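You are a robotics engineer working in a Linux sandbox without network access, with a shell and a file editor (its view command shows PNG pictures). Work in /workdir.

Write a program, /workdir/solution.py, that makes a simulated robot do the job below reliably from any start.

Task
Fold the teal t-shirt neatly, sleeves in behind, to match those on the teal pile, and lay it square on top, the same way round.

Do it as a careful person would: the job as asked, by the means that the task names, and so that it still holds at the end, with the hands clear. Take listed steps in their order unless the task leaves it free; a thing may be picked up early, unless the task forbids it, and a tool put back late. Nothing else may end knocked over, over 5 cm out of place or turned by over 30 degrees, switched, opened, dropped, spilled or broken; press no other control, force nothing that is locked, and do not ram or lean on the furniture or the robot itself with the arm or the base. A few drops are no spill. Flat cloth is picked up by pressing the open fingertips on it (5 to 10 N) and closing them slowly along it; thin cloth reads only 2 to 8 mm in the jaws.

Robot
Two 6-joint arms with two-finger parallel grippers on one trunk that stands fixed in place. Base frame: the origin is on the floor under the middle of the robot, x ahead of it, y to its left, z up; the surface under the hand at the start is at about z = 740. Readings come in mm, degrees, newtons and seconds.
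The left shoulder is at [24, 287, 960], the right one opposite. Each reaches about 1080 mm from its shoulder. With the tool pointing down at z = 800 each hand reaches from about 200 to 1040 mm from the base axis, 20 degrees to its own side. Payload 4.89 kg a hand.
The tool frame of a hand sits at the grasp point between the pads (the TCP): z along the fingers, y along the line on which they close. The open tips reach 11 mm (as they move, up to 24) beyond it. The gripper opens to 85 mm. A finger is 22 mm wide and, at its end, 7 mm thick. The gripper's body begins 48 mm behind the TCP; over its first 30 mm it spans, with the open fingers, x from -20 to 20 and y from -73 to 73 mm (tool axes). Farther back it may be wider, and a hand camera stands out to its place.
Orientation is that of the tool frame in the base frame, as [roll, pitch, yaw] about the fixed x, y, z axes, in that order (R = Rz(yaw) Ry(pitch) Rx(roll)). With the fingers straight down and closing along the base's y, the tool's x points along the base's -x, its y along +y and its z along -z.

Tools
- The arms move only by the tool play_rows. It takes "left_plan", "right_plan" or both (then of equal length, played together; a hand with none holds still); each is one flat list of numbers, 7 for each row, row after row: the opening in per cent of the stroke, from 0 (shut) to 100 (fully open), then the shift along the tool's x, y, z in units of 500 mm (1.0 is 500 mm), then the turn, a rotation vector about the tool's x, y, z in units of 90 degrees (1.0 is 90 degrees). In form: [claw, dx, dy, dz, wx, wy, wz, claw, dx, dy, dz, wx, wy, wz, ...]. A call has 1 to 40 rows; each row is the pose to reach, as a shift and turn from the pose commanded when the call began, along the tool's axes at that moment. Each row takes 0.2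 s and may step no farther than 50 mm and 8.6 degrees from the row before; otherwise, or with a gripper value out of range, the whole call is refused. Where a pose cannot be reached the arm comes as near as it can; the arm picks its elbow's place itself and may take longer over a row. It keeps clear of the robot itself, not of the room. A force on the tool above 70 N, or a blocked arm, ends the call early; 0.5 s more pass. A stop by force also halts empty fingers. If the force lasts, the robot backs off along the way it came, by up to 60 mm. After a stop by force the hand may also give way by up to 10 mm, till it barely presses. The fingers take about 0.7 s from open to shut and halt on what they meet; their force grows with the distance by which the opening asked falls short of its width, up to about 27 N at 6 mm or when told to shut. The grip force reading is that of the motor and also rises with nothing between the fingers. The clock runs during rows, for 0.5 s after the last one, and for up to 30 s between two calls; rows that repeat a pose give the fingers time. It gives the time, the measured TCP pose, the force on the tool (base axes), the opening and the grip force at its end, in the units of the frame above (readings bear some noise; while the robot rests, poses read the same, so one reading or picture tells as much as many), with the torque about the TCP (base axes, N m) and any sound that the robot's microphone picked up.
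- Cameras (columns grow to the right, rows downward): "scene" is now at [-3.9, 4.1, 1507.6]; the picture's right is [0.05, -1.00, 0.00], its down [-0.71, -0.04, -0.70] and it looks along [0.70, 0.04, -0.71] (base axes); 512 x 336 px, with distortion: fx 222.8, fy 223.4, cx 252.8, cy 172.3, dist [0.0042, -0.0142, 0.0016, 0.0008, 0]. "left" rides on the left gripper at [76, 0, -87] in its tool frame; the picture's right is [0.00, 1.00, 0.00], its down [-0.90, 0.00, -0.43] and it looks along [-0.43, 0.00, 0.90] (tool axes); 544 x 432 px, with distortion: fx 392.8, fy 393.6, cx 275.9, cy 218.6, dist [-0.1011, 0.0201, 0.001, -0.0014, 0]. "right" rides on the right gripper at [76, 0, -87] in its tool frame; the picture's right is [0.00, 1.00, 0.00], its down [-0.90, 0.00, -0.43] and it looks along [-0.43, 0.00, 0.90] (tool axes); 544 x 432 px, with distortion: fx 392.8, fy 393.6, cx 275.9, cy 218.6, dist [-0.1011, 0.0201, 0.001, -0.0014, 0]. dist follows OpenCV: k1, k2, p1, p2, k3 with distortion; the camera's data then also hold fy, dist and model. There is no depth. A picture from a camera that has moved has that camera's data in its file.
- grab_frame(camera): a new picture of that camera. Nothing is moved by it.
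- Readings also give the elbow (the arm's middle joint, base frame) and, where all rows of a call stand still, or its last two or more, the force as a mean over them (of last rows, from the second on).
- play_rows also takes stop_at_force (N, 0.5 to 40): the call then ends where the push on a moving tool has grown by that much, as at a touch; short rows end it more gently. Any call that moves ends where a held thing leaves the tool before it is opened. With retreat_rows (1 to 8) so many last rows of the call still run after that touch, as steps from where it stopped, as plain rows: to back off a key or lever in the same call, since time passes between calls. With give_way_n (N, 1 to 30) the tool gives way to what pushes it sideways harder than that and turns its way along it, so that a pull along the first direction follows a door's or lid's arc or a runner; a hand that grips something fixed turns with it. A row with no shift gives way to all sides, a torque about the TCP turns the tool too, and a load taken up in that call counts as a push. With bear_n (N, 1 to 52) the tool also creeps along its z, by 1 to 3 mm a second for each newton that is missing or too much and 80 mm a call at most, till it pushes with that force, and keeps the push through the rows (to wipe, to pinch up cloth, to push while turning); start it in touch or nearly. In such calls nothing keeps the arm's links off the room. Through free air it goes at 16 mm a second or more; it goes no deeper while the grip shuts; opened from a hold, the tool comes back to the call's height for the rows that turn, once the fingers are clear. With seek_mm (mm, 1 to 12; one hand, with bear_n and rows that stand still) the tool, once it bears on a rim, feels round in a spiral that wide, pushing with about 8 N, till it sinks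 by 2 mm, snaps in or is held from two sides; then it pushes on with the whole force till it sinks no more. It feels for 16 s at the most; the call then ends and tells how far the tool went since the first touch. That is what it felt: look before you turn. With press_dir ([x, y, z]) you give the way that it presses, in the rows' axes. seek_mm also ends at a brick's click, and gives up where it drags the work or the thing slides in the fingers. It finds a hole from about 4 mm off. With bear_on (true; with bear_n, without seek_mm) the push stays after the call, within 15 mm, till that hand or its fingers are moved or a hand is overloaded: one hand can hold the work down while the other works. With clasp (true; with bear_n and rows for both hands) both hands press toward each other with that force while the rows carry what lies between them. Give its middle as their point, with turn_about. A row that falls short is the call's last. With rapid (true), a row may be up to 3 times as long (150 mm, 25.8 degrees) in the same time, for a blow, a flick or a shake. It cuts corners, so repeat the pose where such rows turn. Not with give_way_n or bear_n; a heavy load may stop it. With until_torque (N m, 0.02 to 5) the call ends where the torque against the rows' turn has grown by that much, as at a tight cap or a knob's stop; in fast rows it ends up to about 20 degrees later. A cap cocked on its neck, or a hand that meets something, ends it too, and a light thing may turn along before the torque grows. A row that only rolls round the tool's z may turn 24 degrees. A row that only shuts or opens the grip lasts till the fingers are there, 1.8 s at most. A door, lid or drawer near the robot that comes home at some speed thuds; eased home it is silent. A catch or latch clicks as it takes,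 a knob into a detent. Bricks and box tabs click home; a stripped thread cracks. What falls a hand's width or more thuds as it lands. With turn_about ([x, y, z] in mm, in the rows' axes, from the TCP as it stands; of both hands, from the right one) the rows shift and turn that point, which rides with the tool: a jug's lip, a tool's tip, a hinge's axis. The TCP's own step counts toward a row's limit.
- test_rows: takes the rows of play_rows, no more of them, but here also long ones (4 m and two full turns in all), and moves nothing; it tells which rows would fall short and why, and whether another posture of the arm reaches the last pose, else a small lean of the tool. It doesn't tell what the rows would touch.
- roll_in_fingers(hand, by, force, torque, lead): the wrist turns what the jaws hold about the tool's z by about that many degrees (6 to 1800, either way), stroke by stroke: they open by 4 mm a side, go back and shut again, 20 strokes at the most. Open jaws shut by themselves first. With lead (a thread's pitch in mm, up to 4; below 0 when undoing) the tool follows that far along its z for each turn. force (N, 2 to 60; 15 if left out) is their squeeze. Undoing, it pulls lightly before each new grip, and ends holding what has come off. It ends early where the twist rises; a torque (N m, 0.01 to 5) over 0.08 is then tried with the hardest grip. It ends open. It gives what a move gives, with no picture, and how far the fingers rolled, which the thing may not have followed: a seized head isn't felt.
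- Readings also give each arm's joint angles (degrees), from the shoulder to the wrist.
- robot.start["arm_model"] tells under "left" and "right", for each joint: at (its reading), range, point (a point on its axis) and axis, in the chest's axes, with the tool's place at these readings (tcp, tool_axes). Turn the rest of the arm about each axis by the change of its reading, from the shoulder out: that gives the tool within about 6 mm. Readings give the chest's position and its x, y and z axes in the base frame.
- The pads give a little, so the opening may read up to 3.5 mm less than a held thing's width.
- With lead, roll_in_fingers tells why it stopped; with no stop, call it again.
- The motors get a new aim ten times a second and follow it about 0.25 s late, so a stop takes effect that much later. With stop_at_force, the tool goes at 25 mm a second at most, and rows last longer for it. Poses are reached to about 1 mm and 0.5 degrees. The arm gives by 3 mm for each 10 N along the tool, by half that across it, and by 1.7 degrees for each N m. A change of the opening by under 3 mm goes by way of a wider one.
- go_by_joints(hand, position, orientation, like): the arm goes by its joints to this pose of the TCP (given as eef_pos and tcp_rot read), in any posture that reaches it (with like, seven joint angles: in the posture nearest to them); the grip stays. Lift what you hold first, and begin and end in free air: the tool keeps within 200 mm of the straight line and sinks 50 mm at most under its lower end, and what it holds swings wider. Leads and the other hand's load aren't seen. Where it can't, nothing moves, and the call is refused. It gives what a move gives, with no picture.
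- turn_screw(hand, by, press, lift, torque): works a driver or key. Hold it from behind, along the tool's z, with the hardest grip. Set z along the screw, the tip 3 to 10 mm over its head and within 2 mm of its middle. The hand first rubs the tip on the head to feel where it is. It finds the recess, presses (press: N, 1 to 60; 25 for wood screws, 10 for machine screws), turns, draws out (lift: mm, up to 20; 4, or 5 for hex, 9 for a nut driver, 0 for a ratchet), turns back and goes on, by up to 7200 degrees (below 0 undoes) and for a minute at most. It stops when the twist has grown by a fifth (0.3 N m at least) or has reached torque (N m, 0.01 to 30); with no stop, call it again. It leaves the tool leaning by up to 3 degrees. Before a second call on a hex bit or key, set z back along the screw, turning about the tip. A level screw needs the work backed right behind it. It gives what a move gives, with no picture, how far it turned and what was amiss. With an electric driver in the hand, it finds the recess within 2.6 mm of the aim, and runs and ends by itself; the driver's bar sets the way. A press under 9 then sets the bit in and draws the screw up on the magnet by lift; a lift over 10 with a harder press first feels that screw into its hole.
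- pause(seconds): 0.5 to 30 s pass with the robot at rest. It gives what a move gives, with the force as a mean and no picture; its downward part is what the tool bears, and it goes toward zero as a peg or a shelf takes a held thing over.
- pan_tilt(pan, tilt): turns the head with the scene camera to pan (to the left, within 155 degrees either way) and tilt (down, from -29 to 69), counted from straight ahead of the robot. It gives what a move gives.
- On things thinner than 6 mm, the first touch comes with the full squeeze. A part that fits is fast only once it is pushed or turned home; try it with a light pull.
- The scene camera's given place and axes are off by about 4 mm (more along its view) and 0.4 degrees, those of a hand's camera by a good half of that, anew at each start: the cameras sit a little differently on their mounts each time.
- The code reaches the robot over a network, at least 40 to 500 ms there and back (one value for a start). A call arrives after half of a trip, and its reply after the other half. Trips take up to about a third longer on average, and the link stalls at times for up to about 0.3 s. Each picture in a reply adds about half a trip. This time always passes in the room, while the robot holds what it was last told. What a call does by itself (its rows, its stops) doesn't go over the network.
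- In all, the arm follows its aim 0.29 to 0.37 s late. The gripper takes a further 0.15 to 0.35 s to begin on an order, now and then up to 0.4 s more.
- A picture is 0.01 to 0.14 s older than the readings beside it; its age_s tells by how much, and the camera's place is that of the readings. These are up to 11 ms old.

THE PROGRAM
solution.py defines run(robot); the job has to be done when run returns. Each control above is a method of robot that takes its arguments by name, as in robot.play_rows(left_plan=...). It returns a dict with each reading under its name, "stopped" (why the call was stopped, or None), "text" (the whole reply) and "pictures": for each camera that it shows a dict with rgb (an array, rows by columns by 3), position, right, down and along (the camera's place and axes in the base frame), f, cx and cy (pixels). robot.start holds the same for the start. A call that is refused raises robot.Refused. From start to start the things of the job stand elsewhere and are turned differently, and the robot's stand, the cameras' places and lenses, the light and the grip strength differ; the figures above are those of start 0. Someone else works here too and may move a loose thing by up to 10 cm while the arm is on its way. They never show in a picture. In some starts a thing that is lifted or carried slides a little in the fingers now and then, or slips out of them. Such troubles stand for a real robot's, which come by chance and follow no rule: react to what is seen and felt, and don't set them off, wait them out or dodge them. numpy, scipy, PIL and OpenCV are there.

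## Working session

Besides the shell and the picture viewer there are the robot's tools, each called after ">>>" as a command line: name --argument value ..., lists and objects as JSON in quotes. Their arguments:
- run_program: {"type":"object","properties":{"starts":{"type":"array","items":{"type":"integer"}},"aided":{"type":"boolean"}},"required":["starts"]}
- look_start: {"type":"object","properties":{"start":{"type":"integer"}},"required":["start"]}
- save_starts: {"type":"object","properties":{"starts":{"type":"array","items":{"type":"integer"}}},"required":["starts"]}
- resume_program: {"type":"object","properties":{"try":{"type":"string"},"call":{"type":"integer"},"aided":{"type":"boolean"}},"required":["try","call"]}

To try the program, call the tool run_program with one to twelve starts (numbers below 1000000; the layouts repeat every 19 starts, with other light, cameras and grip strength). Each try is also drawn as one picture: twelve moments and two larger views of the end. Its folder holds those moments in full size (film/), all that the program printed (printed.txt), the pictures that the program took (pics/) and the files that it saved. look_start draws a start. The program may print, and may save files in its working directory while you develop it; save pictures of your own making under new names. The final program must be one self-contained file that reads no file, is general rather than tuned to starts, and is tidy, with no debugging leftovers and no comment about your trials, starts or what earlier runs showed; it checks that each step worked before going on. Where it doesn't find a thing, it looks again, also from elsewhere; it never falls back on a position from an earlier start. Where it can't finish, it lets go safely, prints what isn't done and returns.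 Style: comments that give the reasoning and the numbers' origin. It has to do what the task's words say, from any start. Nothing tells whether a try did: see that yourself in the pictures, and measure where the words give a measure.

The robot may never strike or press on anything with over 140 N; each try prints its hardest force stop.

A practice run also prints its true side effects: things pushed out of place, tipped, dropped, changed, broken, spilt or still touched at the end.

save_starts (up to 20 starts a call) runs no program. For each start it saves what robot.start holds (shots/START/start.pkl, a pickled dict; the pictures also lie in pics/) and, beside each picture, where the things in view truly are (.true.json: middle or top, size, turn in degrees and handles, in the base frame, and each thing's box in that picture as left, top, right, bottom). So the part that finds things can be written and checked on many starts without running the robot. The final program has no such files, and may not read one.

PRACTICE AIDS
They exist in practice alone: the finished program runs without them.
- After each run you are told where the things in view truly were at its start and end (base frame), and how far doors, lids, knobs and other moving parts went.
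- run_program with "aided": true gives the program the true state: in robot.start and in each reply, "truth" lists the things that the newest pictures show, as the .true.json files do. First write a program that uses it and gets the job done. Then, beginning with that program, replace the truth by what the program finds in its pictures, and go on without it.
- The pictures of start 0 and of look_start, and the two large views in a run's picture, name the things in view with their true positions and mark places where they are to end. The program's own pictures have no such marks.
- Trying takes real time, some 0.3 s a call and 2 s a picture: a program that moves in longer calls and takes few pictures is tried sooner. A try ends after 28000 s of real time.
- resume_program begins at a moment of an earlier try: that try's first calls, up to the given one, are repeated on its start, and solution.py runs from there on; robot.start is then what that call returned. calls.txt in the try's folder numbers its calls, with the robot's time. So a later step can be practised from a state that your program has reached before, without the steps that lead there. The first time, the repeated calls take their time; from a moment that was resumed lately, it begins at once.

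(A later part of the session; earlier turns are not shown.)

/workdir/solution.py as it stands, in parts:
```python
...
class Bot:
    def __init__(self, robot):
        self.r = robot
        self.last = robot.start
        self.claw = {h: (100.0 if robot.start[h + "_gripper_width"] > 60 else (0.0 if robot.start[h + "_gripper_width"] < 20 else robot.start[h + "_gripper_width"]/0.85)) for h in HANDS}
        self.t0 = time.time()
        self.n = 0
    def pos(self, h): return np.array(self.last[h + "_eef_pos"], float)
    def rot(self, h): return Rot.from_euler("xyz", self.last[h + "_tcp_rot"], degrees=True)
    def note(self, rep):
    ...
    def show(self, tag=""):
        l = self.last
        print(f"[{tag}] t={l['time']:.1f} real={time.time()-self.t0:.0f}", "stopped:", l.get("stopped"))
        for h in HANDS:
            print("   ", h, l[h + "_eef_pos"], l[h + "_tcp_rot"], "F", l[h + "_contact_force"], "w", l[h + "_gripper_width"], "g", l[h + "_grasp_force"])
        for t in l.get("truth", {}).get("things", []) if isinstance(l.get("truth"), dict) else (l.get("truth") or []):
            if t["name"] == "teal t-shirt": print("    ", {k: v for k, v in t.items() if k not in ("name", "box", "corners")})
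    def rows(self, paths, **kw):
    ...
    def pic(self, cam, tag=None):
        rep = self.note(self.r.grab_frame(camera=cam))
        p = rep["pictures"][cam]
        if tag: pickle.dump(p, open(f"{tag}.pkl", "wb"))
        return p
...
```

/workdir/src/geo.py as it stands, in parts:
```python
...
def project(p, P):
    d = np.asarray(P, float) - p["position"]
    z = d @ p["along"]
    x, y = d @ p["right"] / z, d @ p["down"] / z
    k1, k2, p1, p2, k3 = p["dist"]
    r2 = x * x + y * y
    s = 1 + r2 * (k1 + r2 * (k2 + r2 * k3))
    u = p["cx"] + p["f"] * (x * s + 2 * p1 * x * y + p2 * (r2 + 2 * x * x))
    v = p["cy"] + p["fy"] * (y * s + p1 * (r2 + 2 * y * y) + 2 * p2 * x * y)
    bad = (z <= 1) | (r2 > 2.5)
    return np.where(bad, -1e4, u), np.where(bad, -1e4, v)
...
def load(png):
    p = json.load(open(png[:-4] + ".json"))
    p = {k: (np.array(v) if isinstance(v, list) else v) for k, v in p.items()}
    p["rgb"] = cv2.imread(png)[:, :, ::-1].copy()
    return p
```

View /workdir/w/a.png

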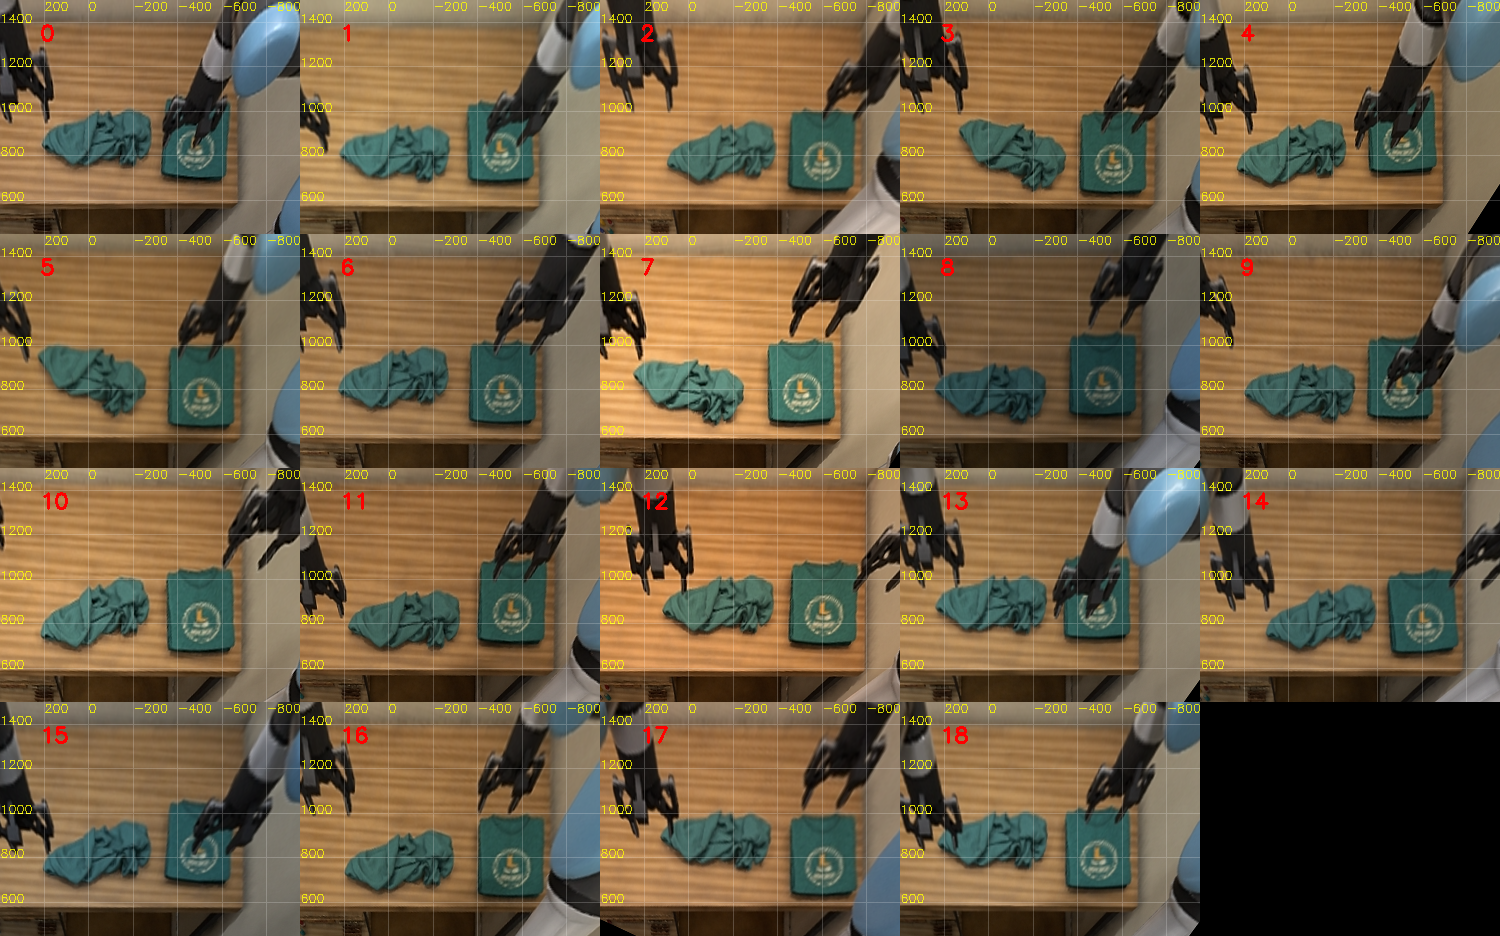

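```bash
cd /workdir; cat > src/core.py <<'EOF'
import numpy as np
import cv2
from scipy import ndimage, optimize
from scipy.spatial.transform import Rotation as Rot

HANDS = ("left", "right")
SIDE = {"left": 1.0, "right": -1.0}
OTHER = {"left": "right", "right": "left"}
TABLE = 740.0


def unit(v):
    v = np.asarray(v, float)
    return v / np.linalg.norm(v)


def heading(v):
    return float(np.degrees(np.arctan2(v[1], v[0])))


def along(deg):
    return np.array([np.cos(np.radians(deg)), np.sin(np.radians(deg))])


def wrap(deg, period=360.0):
    return (deg + period / 2) % period - period / 2


# ---------------------------------------------------------------- arm geometry
def axes(pose):
    lean = Rot.from_rotvec(np.radians([pose[5], -pose[4], 0.0]))
    return lean * Rot.from_euler("z", pose[3], degrees=True) * Rot.from_matrix(np.diag([-1.0, 1, -1]))


def pose_of(position, rotation):
    z = rotation.as_matrix()[:, 2]
    flat = np.hypot(z[0], z[1])
    lean = np.degrees(np.arctan2(flat, -z[2])) * z[:2] / max(flat, 1e-9)
    x = Rot.from_rotvec(np.radians([lean[1], -lean[0], 0.0])).inv().apply(rotation.as_matrix()[:, 0])
    return np.array([*position, heading(-x), *lean])


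def base(hand):
    return np.array([60.0, 420.0 * SIDE[hand], 960.0])


def arm_shape(hand, pose):
    """Return the shoulder-to-wrist span, the last joint's angle and balls (x, y, z, radius) that cover the arm."""
    frame = axes(pose).as_matrix()
    x, z = frame[:, 0], frame[:, 2]
    tcp, root, s = np.asarray(pose[:3], float), base(hand), -SIDE[hand]
    centre = tcp - 242 * z
    rel = centre - root
    pan = np.arctan2(rel[1], rel[0]) - s * np.arcsin(min(1.0, 134.5 / np.hypot(rel[0], rel[1])))
    ahead, normal = np.array([np.cos(pan), np.sin(pan), 0]), np.array([-np.sin(pan), np.cos(pan), 0])
    link = unit(np.cross(z, normal))
    inward = s * normal
    wrist2 = centre - 100 * link
    wrist1 = wrist2 - 134.5 * inward
    span = np.linalg.norm(wrist1 - root)
    rise = np.arctan2(wrist1[2] - root[2], (wrist1 - root) @ ahead)
    rise += np.arccos(np.clip((span ** 2 + 425 ** 2 - 392 ** 2) / (2 * 425 * span), -1, 1))
    elbow = root + 425 * (np.cos(rise) * ahead + [0, 0, np.sin(rise)])
    roll = np.degrees(np.arctan2(x @ np.cross(link, z), -x @ link))
    camera = tcp + 76 * x - 87 * z
    parts = [(root + 138 * inward, elbow + 138 * inward, 58), (elbow, elbow + 138 * inward, 62),
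             (elbow, wrist1, 45), (wrist1 - 15 * inward, wrist2, 44), (wrist2 - 15 * link, centre, 44),
             (centre - 15 * z, tcp - 95 * z, 44), (tcp - 60 * z, tcp - 50 * z, 48), (tcp - 20 * z, tcp, 18),
             (tcp - 95 * z, camera, 20)]
    balls = [np.c_[np.linspace(a, b, 2 + int(np.linalg.norm(b - a) // 35)),
                   np.full(2 + int(np.linalg.norm(b - a) // 35), r)] for a, b, r in parts]
    return span, roll, np.vstack(balls)


def gap_between(balls_a, balls_b):
    apart = np.linalg.norm(balls_a[:, None, :3] - balls_b[None, :, :3], axis=2)
    return float((apart - balls_a[:, None, 3] - balls_b[None, :, 3]).min())


SPAN = 798.0


def bearing(hand, point):
    return heading(np.asarray(point[:2]) - base(hand)[:2])


def carry_pose(hand, point, yaw, least=0.0):
    """The pose at this point whose fingers lean outward no more than the reach asks for."""
    out = along(bearing(hand, point))
    best = None
    for lean in np.arange(least, 96.0, 3.0):
        pose = np.array([*point, yaw, *(lean * out)])
        span = arm_shape(hand, pose)[0]
        if span <= SPAN - 12:
            return pose
        if best is None or span < best[0]:
            best = (span, pose)
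    return best[1]


def tip_depth(opening):
    """How far the tips reach beyond the TCP at this opening (mm)."""
    return 24.0 - 13.0 * (opening / 85.0) ** 2.3


def pinch_poses(hand, xy, closing, opening, floor=TABLE, slack=90):
    """Poses with both tips on the floor at xy, closing near the heading `closing`; best first."""
    found = []
    for off in sorted(np.arange(-slack, slack + 1, 10), key=abs):
        first = bearing(hand, xy) + wrap(closing + off - 90 - bearing(hand, xy), 180)
        for yaw in (first, first - 180 * np.sign(first - bearing(hand, xy))):
            out = along(first)
            for lean in np.arange(0.0, 41.0 if yaw == first else 61.0, 4.0):
                s, c = np.sin(np.radians(lean)), np.cos(np.radians(lean))
                depth = tip_depth(opening)
                pose = np.array([*(np.asarray(xy) - out * (depth * s - 11 * c * min(1, lean / 12))),
                                 floor + depth * c + 11 * s, yaw, *(lean * out)])
                span, roll, _ = arm_shape(hand, pose)
                if span <= SPAN and abs(roll) < 160:
                    found.append((abs(off) + 0.6 * lean + 0.15 * abs(roll), pose))
                    break
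        if found and abs(off) > min(f[0] for f in found) + 20:
            break
    return sorted(found, key=lambda f: f[0])


def backed(pose, by):
    out = np.array(pose, float)
    out[:3] -= by * axes(pose).as_matrix()[:, 2]
    return out


# ---------------------------------------------------------------- motion
class Arms:
    def __init__(self, robot):
        self.robot = robot
        self.now = dict(robot.start)
        self.opening = {h: float(self.now[h + "_gripper_width"]) for h in HANDS}
        self.opening = {h: (0.0 if w < 15 else min(w, 85.0)) for h, w in self.opening.items()}

    def note(self, reply):
        self.now.update(reply)
        LOG.reply(reply)
        return reply

    def pose(self, hand):
        rotation = Rot.from_euler("xyz", self.now[hand + "_tcp_rot"], degrees=True)
        pose = pose_of(self.now[hand + "_eef_pos"], rotation)
        roll = arm_shape(hand, pose)[1]
        about = bearing(hand, pose) + roll * ROLL_SIGN
        pose[3] = about + wrap(pose[3] - about)
        return pose

    def width(self, hand):
        return float(self.now[hand + "_gripper_width"])

    def force(self, hand):
        return np.array(self.now[hand + "_contact_force"], float)

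    def play(self, rows, **options):
        """rows: hand -> list of (pose, opening)."""
        count = len(next(iter(rows.values())))
        for first in range(0, count, 40):
            plans = {}
            for hand, path in rows.items():
                here = self.pose(hand)
                back = axes(here).inv()
                plan = []
                for pose, opening in path[first:first + 40]:
                    plan += [opening / 0.85, *(back.apply(pose[:3] - here[:3]) / 500),
                             *((back * axes(pose)).as_rotvec() / (np.pi / 2))]
                    self.opening[hand] = opening
                plans[hand + "_plan"] = [float(min(v, 100.0)) for v in plan]
            reply = self.note(self.robot.play_rows(**plans, **options))
            if reply["stopped"]:
                break
        return reply

    def move(self, goals, opening=None, step=48.0, turn=8.3, rest=0, **options):
        """goals: hand -> pose or list of poses, passed at the same moments."""
        goals = {h: np.vstack([self.pose(h), np.atleast_2d(g)]) for h, g in goals.items()}
        legs = len(next(iter(goals.values()))) - 1
        cost = np.zeros(legs)
        for way in goals.values():
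            for k in range(legs):
                spin = np.linalg.norm(way[k + 1, 3:] - way[k, 3:])
                mid = [axes(way[k] + (way[k + 1] - way[k]) * t) for t in np.linspace(0, 1, 7)]
                spin = 6 * max(np.degrees((a.inv() * b).magnitude()) for a, b in zip(mid, mid[1:]))
                cost[k] = max(cost[k], np.linalg.norm(way[k + 1, :3] - way[k, :3]) / step, spin / turn, 1e-6)
        marks = np.r_[0, np.cumsum(cost)]
        count = int(np.ceil(marks[-1]))
        times = np.linspace(0, marks[-1], count + 1)[1:]
        rows = {}
        for hand, way in goals.items():
            poses = np.array([np.interp(times, marks, way[:, i]) for i in range(6)]).T
            width = self.opening[hand] if opening is None else opening[hand] if isinstance(opening, dict) else opening
            rows[hand] = [(p, width) for p in poses] + [(poses[-1], width)] * rest
        reply = self.play(rows, **options)
        if not reply["stopped"]:
            for hand, way in goals.items():
                miss = np.linalg.norm(self.pose(hand)[:3] - way[-1, :3])
                if miss > 15:
                    LOG.say("SHORT", hand, miss, way[-1].round(), reply["text"][:400])
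        return reply

    def picture(self, camera):
        return self.note(self.robot.grab_frame(camera=camera))["pictures"][camera]


ROLL_SIGN = 1.0

# ---------------------------------------------------------------- pictures
CELL = 2.5
MAP_X, MAP_Y = (450.0, 1350.0), (-850.0, 1000.0)
GRID = np.stack(np.meshgrid(np.arange(MAP_X[1], MAP_X[0], -CELL), np.arange(MAP_Y[1], MAP_Y[0], -CELL),
                            indexing="ij"), -1)


def to_xy(col_row):
    col_row = np.asarray(col_row, float)
    return np.stack([MAP_X[1] - CELL * col_row[..., 1], MAP_Y[1] - CELL * col_row[..., 0]], -1)


def to_cell(xy):
    xy = np.asarray(xy, float)
    return np.stack([(MAP_Y[1] - xy[..., 1]) / CELL, (MAP_X[1] - xy[..., 0]) / CELL], -1)


def project(pic, points):
    rel = np.asarray(points, float) - pic["position"]
    depth = rel @ np.asarray(pic["along"])
    safe = np.maximum(depth, 1.0)
    x, y = rel @ np.asarray(pic["right"]) / safe, rel @ np.asarray(pic["down"]) / safe
    k1, k2, p1, p2, k3 = pic.get("dist", np.zeros(5))
    r2 = x * x + y * y
    gain = 1 + r2 * (k1 + r2 * (k2 + r2 * k3))
    u = pic["cx"] + pic["f"] * (x * gain + 2 * p1 * x * y + p2 * (r2 + 2 * x * x))
    v = pic["cy"] + pic.get("fy", pic["f"]) * (y * gain + p1 * (r2 + 2 * y * y) + 2 * p2 * x * y)
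    behind = (depth <= 1) | (r2 > 2.5)
    return np.where(behind, -999, u).astype("f4"), np.where(behind, -999, v).astype("f4")


def tealness(rgb):
    rgb = cv2.GaussianBlur(np.asarray(rgb, "f4"), (0, 0), 0.7)
    r, g, b = rgb[..., 0], rgb[..., 1], rgb[..., 2]
    return (g - r) / (g + r + 12), (b - g) / (b + g + 12)


def teal(rgb):
    green, blue = tealness(rgb)
    return (green > 0.06) & (blue < 0.085)


def clear_of_fingers(pic):
    rows, cols = pic["rgb"].shape[:2]
    free = np.ones((rows, cols), "u1")
    finger = np.array([(0, 355), (85, 262), (148, 262), (152, 325), (112, 432), (0, 432)])
    cv2.fillPoly(free, [finger.astype("i4"), (finger * [-1, 1] + [550, 0]).astype("i4")], 0)
    return free


def from_above(pics, height):
    """Merge pictures into one top view of the plane at this height."""
    points = np.dstack([GRID, np.full(GRID.shape[:2], height)])
    view, best = np.zeros((*GRID.shape[:2], 3), "u1"), np.zeros(GRID.shape[:2])
    for camera, pic in pics:
        u, v = project(pic, points)
        free = np.ones(pic["rgb"].shape[:2], "u1") if camera == "scene" else clear_of_fingers(pic)
        free[[0, 1, -2, -1]] = 0
        free[:, [0, 1, -2, -1]] = 0
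        rel = pic["position"] - points
        worth = pic["f"] * rel[..., 2] / np.sum(rel ** 2, -1) * cv2.remap(free, u, v, cv2.INTER_NEAREST)
        better = worth > best
        view[better] = cv2.remap(np.ascontiguousarray(pic["rgb"]), u, v, cv2.INTER_LINEAR)[better]
        best[better] = worth[better]
    return view, best > 0


def outline(mask):
    contours = cv2.findContours(mask.astype("u1"), cv2.RETR_EXTERNAL, cv2.CHAIN_APPROX_NONE)[0]
    return to_xy(max(contours, key=cv2.contourArea)[:, 0])


def blobs(mask, least_area):
    mask = cv2.morphologyEx(mask.astype("u1"), cv2.MORPH_OPEN, np.ones((3, 3), "u1"))
    mask = ndimage.binary_fill_holes(cv2.morphologyEx(mask, cv2.MORPH_CLOSE, np.ones((3, 3), "u1")))
    labels, count = ndimage.label(mask)
    found = [labels == k for k in range(1, count + 1) if (labels == k).sum() * CELL ** 2 > least_area]
    return sorted(found, key=lambda m: -m.sum())
EOF
cat > src/log.py <<'EOF'
import os, time, pickle, json
class Log:
    def __init__(self):
        self.f = None; self.t0 = time.time(); self.n = 0; self.calls = 0; self.truth = None; self.t = 0
    def say(self, *a):
        if self.f is None: self.f = open("log.txt", "w")
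        np.set_printoptions(precision=1, suppress=True, linewidth=200)
        print(f"[{self.calls} t={self.t:.0f} r={time.time()-self.t0:.0f}]", *a, file=self.f, flush=True)
    def reply(self, r):
        self.calls += 1; self.t = r.get("time", self.t)
        for t in r.get("truth") or []:
            if t["name"] == "teal t-shirt": self.truth = t
        with open("replies.txt", "a") as f:
            f.write(f"--- {self.calls}\n" + "\n".join(l for l in r["text"].split("\n") if not any(k in l for k in ("elbow", "chest", "head pan", "allow", "wrist_torque"))) + "\n")
        if r.get("stopped"): self.say("stopped:", r["stopped"][:110])
    def true(self):
        t = self.truth
        if t: self.say("   true", t["own_corners"], "neck", t["neck"], "open", t["lies_open"], "top", t["top_z"])
    def image(self, tag, rgb, marks=(), lines=()):
        im = np.ascontiguousarray(rgb[:, :, ::-1]).copy()
        for l in lines: cv2.polylines(im, [to_cell(l).round().astype("i4")], True, (255, 255, 255), 1)
        for m in marks: cv2.circle(im, tuple(int(v) for v in to_cell(np.array(m[:2]))), 4, (0, 0, 255), 1)
        if self.truth and im.shape[:2] == GRID.shape[:2]:
            for m, c in zip(self.truth["own_corners"] + [self.truth["neck"]], "HhSsN"):
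                cv2.putText(im, c, tuple(int(v) for v in to_cell(np.array(m[:2])) + [-4, 4]), 0, .4, (0, 255, 255), 1)
        self.n += 1
        cv2.imwrite(f"v{self.n:02d}_{tag}.png", im)
    def keep(self, tag, obj):
        pickle.dump((obj, self.truth), open(f"d{self.calls:03d}_{tag}.pkl", "wb"))
LOG = Log()
def START(): return int(os.getcwd().split("start")[-1].split("_")[0])
EOF
cat > src/e3.py <<'EOF'
class Job:
    def __init__(self, robot):
        self.a = Arms(robot)
        self.robot = robot
        self.pile_left = -330
    def look(self, yc, tag="look"):
        a = self.a
        a.move({h: [700, yc + 250 * SIDE[h], 1250, 0, 0, 0] for h in HANDS}, opening=85)
        pics = [(c, a.picture(c)) for c in ("left", "right", "scene")]
        view, seen = from_above(pics[:2], TABLE + 8)
        view2, _ = from_above(pics[2:], TABLE + 8)
        view[~seen] = view2[~seen]
        LOG.keep(tag, pics); LOG.true()
        found = blobs(teal(view) & (GRID[..., 0] > 560), 20000)
        found = sorted(found, key=lambda m: -GRID[m][:, 1].mean())
        self.view = view
        return found
    def pinch(self, points, closing, opening=45, above=14, press=7):
        a = self.a
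        options = {h: pinch_poses(h, points[h], closing[h], opening) for h in points}
        if len(points) == 2:
            pairs = [(cl + cr, pl, pr) for cl, pl in options["left"] for cr, pr in options["right"]]
            for _, pl, pr in sorted(pairs, key=lambda p: p[0]):
                gap = gap_between(arm_shape("left", pl)[2], arm_shape("right", pr)[2])
                if gap > 35: break
            poses = {"left": pl, "right": pr}
            LOG.say("gap", gap)
        else:
            poses = {h: options[h][0][1] for h in points}
        LOG.say("pinch", poses)
        a.move({h: [backed(p, 110), backed(p, 45)] for h, p in poses.items()}, opening=opening)
        a.move({h: backed(p, above) for h, p in poses.items()}, step=15)
        here = {h: a.pose(h) for h in poses}
        a.play({h: [(here[h], opening)] * 4 + [(here[h], w) for w in np.linspace(opening, 0, 7)[1:]] + [(here[h], 0)] * 2 for h in poses}, bear_n=press)
        LOG.say("  shut", [(a.pose(h)[:3], a.width(h), a.force(h)) for h in poses])
    def held(self):
        return {h: self.a.pose(h) for h in HANDS}
    def pair(self, mid, half, z, yaw):
        return {h: carry_pose(h, [mid[0], mid[1] + SIDE[h] * half, z], yaw[h]) for h in HANDS}
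    def way(self, pts, half, yaw):
        ws = [self.pair(p[:2], half, p[2], yaw) for p in pts]
        return {h: [w[h] for w in ws] for h in HANDS}
    def hang_length(self, tag):
        a = self.a
        pic = a.picture("scene")
        l, r = a.pose("left")[:3], a.pose("right")[:3]
        s, d = np.meshgrid(np.arange(-500, 500, 4.0), np.arange(-60, 900, 4.0))
        pts = (l + r) / 2 + s[..., None] * unit(r - l) - d[..., None] * np.array([0, 0, 1.0])
        u, v = project(pic, pts)
        im = cv2.remap(np.ascontiguousarray(pic["rgb"]), u, v, cv2.INTER_LINEAR)
        m = teal(im) & (np.abs(s) < np.linalg.norm(l - r) / 2 + 60) & (pts[..., 2] > TABLE - 10)
        lab, n = ndimage.label(cv2.morphologyEx(m.astype("u1"), cv2.MORPH_OPEN, np.ones((3, 3), "u1")))
        m = lab == 1 + np.argmax(np.bincount(lab.ravel())[1:])
        LOG.image(tag, im); LOG.keep(tag, (pic, l, r)); LOG.true()
        return d[m].max()
    def spread(self, yc, shake, x_end=625):
        a = self.a
        p = self.held()
        half = np.linalg.norm(p["left"][:2] - p["right"][:2]) / 2
        yaw = {h: p[h][3] for h in HANDS}
        mid = (p["left"][:2] + p["right"][:2]) / 2
        up = {h: carry_pose(h, p[h][:3] + [0, 0, 120], yaw[h]) for h in HANDS}
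        turn = wrap(90 - heading(p["left"][:2] - p["right"][:2]))
        yaw = {h: float(np.clip(yaw[h] + turn, -110, 110)) for h in HANDS}
        top = self.pair([850, yc], half * 0.95, 1380, yaw)
        a.move({h: [up[h], top[h]] for h in HANDS})
        LOG.say("  lifted", [a.width(h) for h in HANDS])
        wide = {h: top[h] + [0, SIDE[h] * (440 - half), 0, 0, 0, 0] for h in HANDS}
        a.move(wide, stop_at_force=3)
        p = self.held(); half = np.linalg.norm(p["left"][:2] - p["right"][:2]) / 2
        LOG.say("  taut", 2 * half, [a.force(h) for h in HANDS], [a.width(h) for h in HANDS])
        half -= 6
        if shake:
            self.hang_length("preshake")
            base_ = {h: p[h] - [0, SIDE[h] * 10, 0, 0, 0, 0] for h in HANDS}
            seq = [(-100, 0), (-100, 0), (0, 0), (0, 0)] * 2 if shake == 1 else [(0, -90), (0, 0)] * 3
            a.play({h: [(base_[h] + [dx, 0, dz, 0, 0, 0], 0) for dx, dz in seq + [(0, 0)] * 3] for h in HANDS}, rapid=True)
        L = self.hang_length("hang")
        LOG.say("  hang", L)
        x0 = 1000
        zs = TABLE + L
        pts = [(x0, yc, zs + 10), (x0 - 180, yc, zs - 140), (x_end, yc, TABLE + 40 + max(0, L - 560))]
        if L > 520: pts = [(x0, yc, zs + 10), (x0 - L / 2, yc, TABLE + L / 2 + 30), (x0 - L + 20, yc, TABLE + 50)]
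        a.move(self.way(pts, half, yaw))
        self.ends = self.held()
        return L
    def release(self, hands=HANDS):
        a = self.a
        a.move({h: a.pose(h) for h in hands}, opening=50)
        a.move({h: backed(a.pose(h), 90) for h in hands})

def tip(points, direction, inset):
    reach = points @ direction
    near = points[reach > reach.max() - 12]
    return near.mean(0) - direction * inset

def run(robot):
    j = Job(robot); a = j.a
    k = START()
    a.note(robot.pan_tilt(pan=0, tilt=38))
    found = j.look(-100)
    m = found[0]; o = outline(m)
    pile_left = outline(found[1])[:, 1].max()
    yc = pile_left + 480
    w, v = np.linalg.eigh(np.cov(GRID[m].T)); d = v[:, 1] * np.sign(v[1, 1])
    pts = {"left": tip(o, d, 25), "right": tip(o, -d, 25)}
    LOG.image("heap", j.view, pts.values(), [o])
    newest = "right"
    if k % 2 == 0:
        j.pinch({"left": pts["left"]}, {"left": heading(d) + 90}, 55)
        p = a.pose("left")
        a.move({"left": [carry_pose("left", p[:3] + [0, 0, 150], p[3]), carry_pose("left", [800, yc - 200, 1420], p[3])], "right": [a.pose("right"), [600, -450, 1100, 0, 0, 0]]}, rest=2)
        a.move({"left": [carry_pose("left", q, p[3]) for q in ([800, yc - 200, 1360], [800, yc + 100, 1100], [800, yc + 450, 790])]})
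        j.release(["left"])
        m = j.look(yc + 130)[0]; o = outline(m)
        w, v = np.linalg.eigh(np.cov(GRID[m].T)); d = v[:, 1] * np.sign(v[1, 1])
        pts = {"left": tip(o, d, 22), "right": tip(o, -d, 18)}
        LOG.image("strip", j.view, pts.values(), [o])
    closing = {h: heading(d) + 90 for h in HANDS}
    for stage in range(3 if k % 2 else 2):
        j.pinch(pts, closing, 50)
        L = j.spread(yc, (k // 2) % 3)
        j.release()
        m = j.look(yc)[0]; o = outline(m)
        c = GRID[m].mean(0)
        keep = j.ends[newest][:2]
        dk = unit(unit(keep - c) + [0, SIDE[newest]])
        kp = tip(o[o[:, 0] > 590], dk, 20)
        df = unit([1, 0.25 * SIDE[newest]])
        fp = tip(o, df, 0); df = unit(fp - c); fp -= df * 20
        LOG.image("laid", j.view, [kp, fp], [o])
        if not (pinch_poses("left", fp, 0, 50) or pinch_poses("right", fp, 0, 50)): LOG.say("out of reach"); return
        if kp[1] > fp[1]: pts, newest = {"left": kp, "right": fp}, "right"
        else: pts, newest = {"left": fp, "right": kp}, "left"
        closing = {newest: heading(df) + 90, OTHER[newest]: heading(dk) + 90}
        if not all(pinch_poses(h, pts[h], 0, 50) for h in HANDS): LOG.say("out of reach 2", pts); return
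EOF
cat > build.sh <<'EOF'
#!/bin/bash
cd /workdir/src; cat core.py log.py "$@" > ../solution.py; python3 -c "import ast;ast.parse(open('/workdir/solution.py').read())"
EOF
chmod +x build.sh; ./build.sh e3.py
cat > w/t.py <<'EOF'
import sys; sys.path.insert(0,'/workdir')
from solution import *
import time
for h,p,r in (('left',[649.6, 99.9, 1199.9],[-179.8, -15.0, 180.0]),('right',[700.1, -477.6, 1150.9],[180.0, -15.1, -179.9]),('left',[836.1, 150.9, 770.0],[180.0, -0.3, -90.0]),('right',[836.1, -150.9, 770.0],[180.0, -0.3, -90.0])):
    ps=pose_of(p,Rot.from_euler('xyz',r,degrees=True)); print(ps.round(1),arm_shape(h,ps)[:2],bearing(h,ps))
t=time.time()
for xy in ([800,100],[1000,100],[1080,400],[950,-100],[680,-430]):
    print(xy,[(round(c),p.round()) for c,p in pinch_poses('left',xy,0,50)[:2]],time.process_time())
print(carry_pose('left',[1000,300,1350],0),carry_pose('right',[1000,-50,1350],0),arm_shape('right',carry_pose('right',[1000,-50,1350],0))[0])
EOF
python3 w/t.py
```

```text
[ 6.4960e+02  9.9900e+01  1.1999e+03  0.0000e+00 -1.5000e+01 -2.0000e-01] (np.float64(793.0834886018516), np.float64(-14.90945552416863)) -28.497997537075758
[ 7.0010e+02 -4.7760e+02  1.1509e+03  1.0000e-01 -1.5100e+01 -0.0000e+00] (np.float64(746.4171445220436), np.float64(-15.24623689473562)) -5.141965433753498
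[ 8.361e+02  1.509e+02  7.700e+02  9.000e+01 -0.000e+00 -3.000e-01] (np.float64(711.8183950182301), np.float64(-99.61094951667873)) -19.12315331596171
[ 8.361e+02 -1.509e+02  7.700e+02  9.000e+01 -0.000e+00 -3.000e-01] (np.float64(712.6705932948793), np.float64(-80.21242698780691)) 19.12315331596171
[800, 100] [(11, array([800., 100., 760., -90.,   0.,  -0.])), (16, array([800., 100., 760.,  90.,   0.,  -0.]))] 0.993326621
[1000, 100] [(53, array([998., 104., 763., -70.,  14., -38.])), (57, array([999., 101., 763., -60.,  16., -28.]))] 1.158326044
[1080, 400] [(89, array([1076.,  402.,  763.,  -30.,   35.,  -20.])), (94, array([1077.,  399.,  763.,   20.,   34.,   12.]))] 1.369781017
[950, -100] [(68, array([947., -97., 763., -50.,  26., -31.])), (74, array([948., -98., 763., -40.,  28., -23.]))] 1.570168094
[680, -430] [] 1.794433
[1000.          300.         1350.            0.           65.46868545
   -8.35770453] [1000.          -50.         1350.            0.           83.74595868
   32.9638348 ] 810.0234057169662
```

```bash
cd /workdir; python3 - <<'EOF'
s=open('src/core.py').read()
a=s.index('def axes(pose):'); b=s.index('def gap_between')
s=s[:a]+'''def turn_matrix(degrees):
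    return cv2.Rodrigues(np.radians(np.asarray(degrees, float)))[0]


def axes(pose):
    """The tool's x, y and z, as columns."""
    return turn_matrix([pose[5], -pose[4], 0]) @ turn_matrix([0, 0, pose[3]]) * [-1, 1, -1]


def pose_of(position, frame):
    z = frame[:, 2]
    flat = np.hypot(z[0], z[1])
    lean = np.degrees(np.arctan2(flat, -z[2])) * z[:2] / max(flat, 1e-9)
    x = turn_matrix([lean[1], -lean[0], 0]).T @ frame[:, 0]
    return np.array([*position, heading(-x), *lean])


def turn_between(a, b):
    """The rotation vector (radians, in a's axes) that takes frame a to frame b."""
    return Rot.from_matrix(a.T @ b).as_rotvec()


def base(hand):
    return np.array([60.0, 420.0 * SIDE[hand], 960.0])


def cross(a, b):
    return np.array([a[1] * b[2] - a[2] * b[1], a[2] * b[0] - a[0] * b[2], a[0] * b[1] - a[1] * b[0]])


class Arm:
    """Where an arm's joints are when its tool is at a pose."""

    def __init__(self, hand, pose):
        frame = axes(pose)
        self.x, self.z = frame[:, 0], frame[:, 2]
        self.tcp, self.root = np.asarray(pose[:3], float), base(hand)
        self.centre = self.tcp - 242 * self.z
        rel = self.centre - self.root
        pan = np.arctan2(rel[1], rel[0]) + SIDE[hand] * np.arcsin(min(1.0, 134.5 / np.hypot(rel[0], rel[1])))
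        self.pan = np.degrees(pan)
        self.ahead = np.array([np.cos(pan), np.sin(pan), 0])
        normal = np.array([-np.sin(pan), np.cos(pan), 0])
        self.inward = -SIDE[hand] * normal
        self.link = unit(cross(self.z, normal))
        self.wrist = self.centre - 100 * self.link - 134.5 * self.inward
        self.span = np.linalg.norm(self.wrist - self.root)
        self.roll = np.degrees(np.arctan2(self.x @ cross(self.z, self.link), -self.x @ self.link))

    def balls(self):
        """Balls (x, y, z, radius) that cover the arm, the gripper and its camera."""
        rel, side, z, tcp = self.wrist - self.root, self.inward, self.z, self.tcp
        rise = np.arctan2(rel[2], rel @ self.ahead)
        rise += np.arccos(np.clip((self.span ** 2 + 425 ** 2 - 392 ** 2) / (2 * 425 * self.span), -1, 1))
        elbow = self.root + 425 * (np.cos(rise) * self.ahead + [0, 0, np.sin(rise)])
        bend = self.wrist + 134.5 * side
        links = [(self.root + 138 * side, elbow + 138 * side, 58), (elbow, elbow + 138 * side, 62),
                 (elbow, self.wrist, 45), (self.wrist - 15 * side, bend, 44),
                 (bend - 15 * self.link, self.centre, 44), (self.centre - 15 * z, tcp - 95 * z, 44),
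                 (tcp - 60 * z, tcp - 50 * z, 48), (tcp - 20 * z, tcp, 18),
                 (tcp - 95 * z, tcp + 76 * self.x - 87 * z, 20)]
        return np.vstack([np.linspace([*a, r], [*b, r], 2 + int(np.linalg.norm(b - a) // 35)) for a, b, r in links])


'''+s[b:]
s=s.replace("arm_shape(hand, pose)[0]","Arm(hand, pose).span")
s=s.replace('''                span, roll, _ = arm_shape(hand, pose)
                if span <= SPAN and abs(roll) < 160:
                    found.append((abs(off) + 0.6 * lean + 0.15 * abs(roll), pose))''','''                arm = Arm(hand, pose)
                if arm.span <= SPAN and abs(arm.roll) < 160:
                    found.append((abs(off) + 0.6 * lean + 0.15 * abs(arm.roll), pose))''')
s=s.replace("axes(pose).as_matrix()[:, 2]","axes(pose)[:, 2]")
s=s.replace('''degrees=True)
        pose = pose_of(self.now[hand + "_eef_pos"], rotation)
        roll = arm_shape(hand, pose)[1]
        about = bearing(hand, pose) + roll * ROLL_SIGN''','''degrees=True)
        pose = pose_of(self.now[hand + "_eef_pos"], rotation.as_matrix())
        arm = Arm(hand, pose)
        about = arm.pan + arm.roll''')
s=s.replace("back = axes(here).inv()","frame = axes(here)")
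s=s.replace('''*(back.apply(pose[:3] - here[:3]) / 500),
                             *((back * axes(pose)).as_rotvec() / (np.pi / 2))]''','''*((pose[:3] - here[:3]) @ frame / 500),
                             *(turn_between(frame, axes(pose)) / (np.pi / 2))]''')
s=s.replace("                spin = np.linalg.norm(way[k + 1, 3:] - way[k, 3:])\n","")
s=s.replace("np.degrees((a.inv() * b).magnitude())","np.degrees(np.linalg.norm(turn_between(a, b)))")
s=s.replace("ROLL_SIGN = 1.0\n\n","")
open('src/core.py','w').write(s)
s=open('src/e3.py').read()
s=s.replace('arm_shape("left", pl)[2], arm_shape("right", pr)[2]','Arm("left", pl).balls(), Arm("right", pr).balls()')
open('src/e3.py','w').write(s)
s=open('w/t.py').read()
s=s.replace("degrees=True));","degrees=True).as_matrix());").replace("arm_shape(h,ps)[:2]","Arm(h,ps).span,Arm(h,ps).roll,Arm(h,ps).pan").replace("arm_shape('right',carry_pose('right',[1000,-50,1350],0))[0]","")
open('w/t.py','w').write(s)
EOF
./build.sh e3.py; python3 w/t.py
cat > w/fake.py <<'EOF'
"""A kinematic stand-in for the robot, to catch crashes and refused rows before spending simulator time."""
import sys, os, pickle, numpy as np
from scipy.spatial.transform import Rotation as Rot
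class Fake:
    class Refused(Exception): pass
    def __init__(self, pics):
        self.start = pickle.load(open('/workdir/shots/0/start.pkl','rb')); self.s = dict(self.start); self.pics = pics; self.s['text']=''
    def rep(self, **k): return {**self.s, 'pictures': {}, **k}
    def pan_tilt(self, pan, tilt): return self.rep()
    def pause(self, seconds): self.s['time']+=seconds; return self.rep()
    def grab_frame(self, camera): self.s['time']+=.2; return self.rep(pictures={camera: self.pics(camera, self.s)})
    def play_rows(self, **k):
        for h in ('left','right'):
            if h+'_plan' not in k: continue
            P=np.array(k[h+'_plan']).reshape(-1,7); assert 1<=len(P)<=40
            assert P[:,0].min()>=0 and P[:,0].max()<=100
            m=3 if k.get('rapid') else 1
            Q=np.vstack([np.zeros(7),P]); R=Rot.from_rotvec(Q[:,4:]*np.pi/2)
            assert np.linalg.norm(np.diff(Q[:,1:4],axis=0),axis=1).max()*500<=50*m, 'step'
            assert np.degrees((R[:-1].inv()*R[1:]).magnitude()).max()<=8.6*m, 'turn'
            R0=Rot.from_euler('xyz',self.s[h+'_tcp_rot'],degrees=True)
            i=len(P)//2 if 'stop_at_force' in k else -1
            self.s[h+'_eef_pos']=list(np.array(self.s[h+'_eef_pos'])+R0.apply(Q[i,1:4]*500))
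            self.s[h+'_tcp_rot']=list((R0*R[i]).as_euler('xyz',degrees=True)); self.s[h+'_gripper_width']=max(4,P[-1,0]*.85)
        self.s['time']+=.2*len(P)+.8
        return self.rep()
EOF
mkdir -p /tmp/f_start0 /tmp/f_start3; for k in 0 3; do cd /tmp/f_start$k; python3 -c "
import sys; sys.path[:0]=['/workdir','/workdir/w']
import solution,fake,pickle
L=lambda n: pickle.load(open('/workdir/runs/003_start0/'+n+'.pkl','rb'))
solution.run(fake.Fake(lambda c,s: L({'left':'l1','right':'r1','scene':'s1'}[c])))
"; cat log.txt | cut -c1-220; done
```

```text
[ 6.4960e+02  9.9900e+01  1.1999e+03  0.0000e+00 -1.5000e+01 -2.0000e-01] 793.0834886018516 14.90945552416863 -15.407053405351233 -28.497997537075758
[ 7.0010e+02 -4.7760e+02  1.1509e+03  1.0000e-01 -1.5100e+01 -0.0000e+00] 746.4171445220436 15.246236894735624 -15.664802388991317 -5.141965433753498
[ 8.361e+02  1.509e+02  7.700e+02  9.000e+01 -0.000e+00 -3.000e-01] 711.8183950182301 99.61094951667873 -9.610820229559092 -19.12315331596171
[ 8.361e+02 -1.509e+02  7.700e+02  9.000e+01 -0.000e+00 -3.000e-01] 712.6705932948793 80.21242698780691 9.787441441406724 19.12315331596171
[800, 100] [(11, array([800., 100., 760., -90.,   0.,  -0.])), (16, array([800., 100., 760.,  90.,   0.,  -0.]))] 0.563385932
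[1000, 100] [(53, array([998., 104., 763., -70.,  14., -38.])), (57, array([999., 101., 763., -60.,  16., -28.]))] 0.582995029
[1080, 400] [(89, array([1076.,  402.,  763.,  -30.,   35.,  -20.])), (94, array([1077.,  399.,  763.,   20.,   34.,   12.]))] 0.608651639
[950, -100] [(68, array([947., -97., 763., -50.,  26., -31.])), (74, array([948., -98., 763., -40.,  28., -23.]))] 0.633695439
[680, -430] [] 0.660406729
[1000.          300.         1350.            0.           65.46868545
   -8.35770453] [1000.          -50.         1350.            0.           83.74595868
   32.9638348 ]
[5 t=3 r=0] pinch {'left': array([839.5, 168.5, 759.2, -83.2,   0. ,  -0. ])}
[8 t=11 r=0]   shut [(array([839.5, 168.5, 773.2]), 4.0, array([-0.3, -0.1, -0.4]))]
[16 t=25 r=0] gap 312.6576132031952
[16 t=25 r=0] pinch {'left': array([839.2, 171.4, 760.2, -83.2,   0. ,  -0. ]), 'right': array([ 849.1, -283.7,  760.2,  -83.2,   -0. ,    0. ])}
[19 t=33 r=0]   shut [(array([839.2, 171.4, 774.2]), 4.0, array([-0.3, -0.1, -0.4])), (array([ 849.1, -283.7,  774.2]), 4.0, array([0.3, 1. , 0. ]))]
[20 t=37 r=0]   lifted [4.0, 4.0]
[21 t=39 r=0] SHORT left 127.41886113275234 [ 850.  584. 1380.  -84.   36.   -2.] 
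[21 t=39 r=0] SHORT right 127.41886113275223 [ 850. -274. 1380.  -84.   46.   21.] 
[21 t=39 r=0]   taut 602.3987545899541 [array([-0.3, -0.1, -0.4]), array([0.3, 1. , 0. ])] [4.0, 4.0]
[22 t=39 r=0]   hang 648.0
[29 t=51 r=1] out of reach 2 {'left': array([ 971.4, -190.3]), 'right': array([ 828.2, -276.7])}
[5 t=3 r=0] gap 302.7527344239108
[5 t=3 r=0] pinch {'left': array([839.5, 168.5, 760.2, -83.2,   0. ,  -0. ]), 'right': array([ 848.2, -276.8,  760.2,  -83.2,   -0. ,    0. ])}
[8 t=11 r=0]   shut [(array([839.5, 168.5, 774.2]), 4.0, array([-0.3, -0.1, -0.4])), (array([ 848.2, -276.8,  774.2]), 4.0, array([0.3, 1. , 0. ]))]
[9 t=14 r=0]   lifted [4.0, 4.0]
[10 t=16 r=0] SHORT left 130.4044501576971 [ 850.  584. 1380.  -84.   39.   -3.] 
[10 t=16 r=0] SHORT right 130.40445015769728 [ 850. -274. 1380.  -84.   46.   21.] 
[10 t=16 r=0]   taut 596.9251747108885 [array([-0.3, -0.1, -0.4]), array([0.3, 1. , 0. ])] [4.0, 4.0]
[13 t=19 r=0]   hang 648.0
[20 t=31 r=0] out of reach 2 {'left': array([ 971.4, -190.3]), 'right': array([ 828.3, -276.7])}
```

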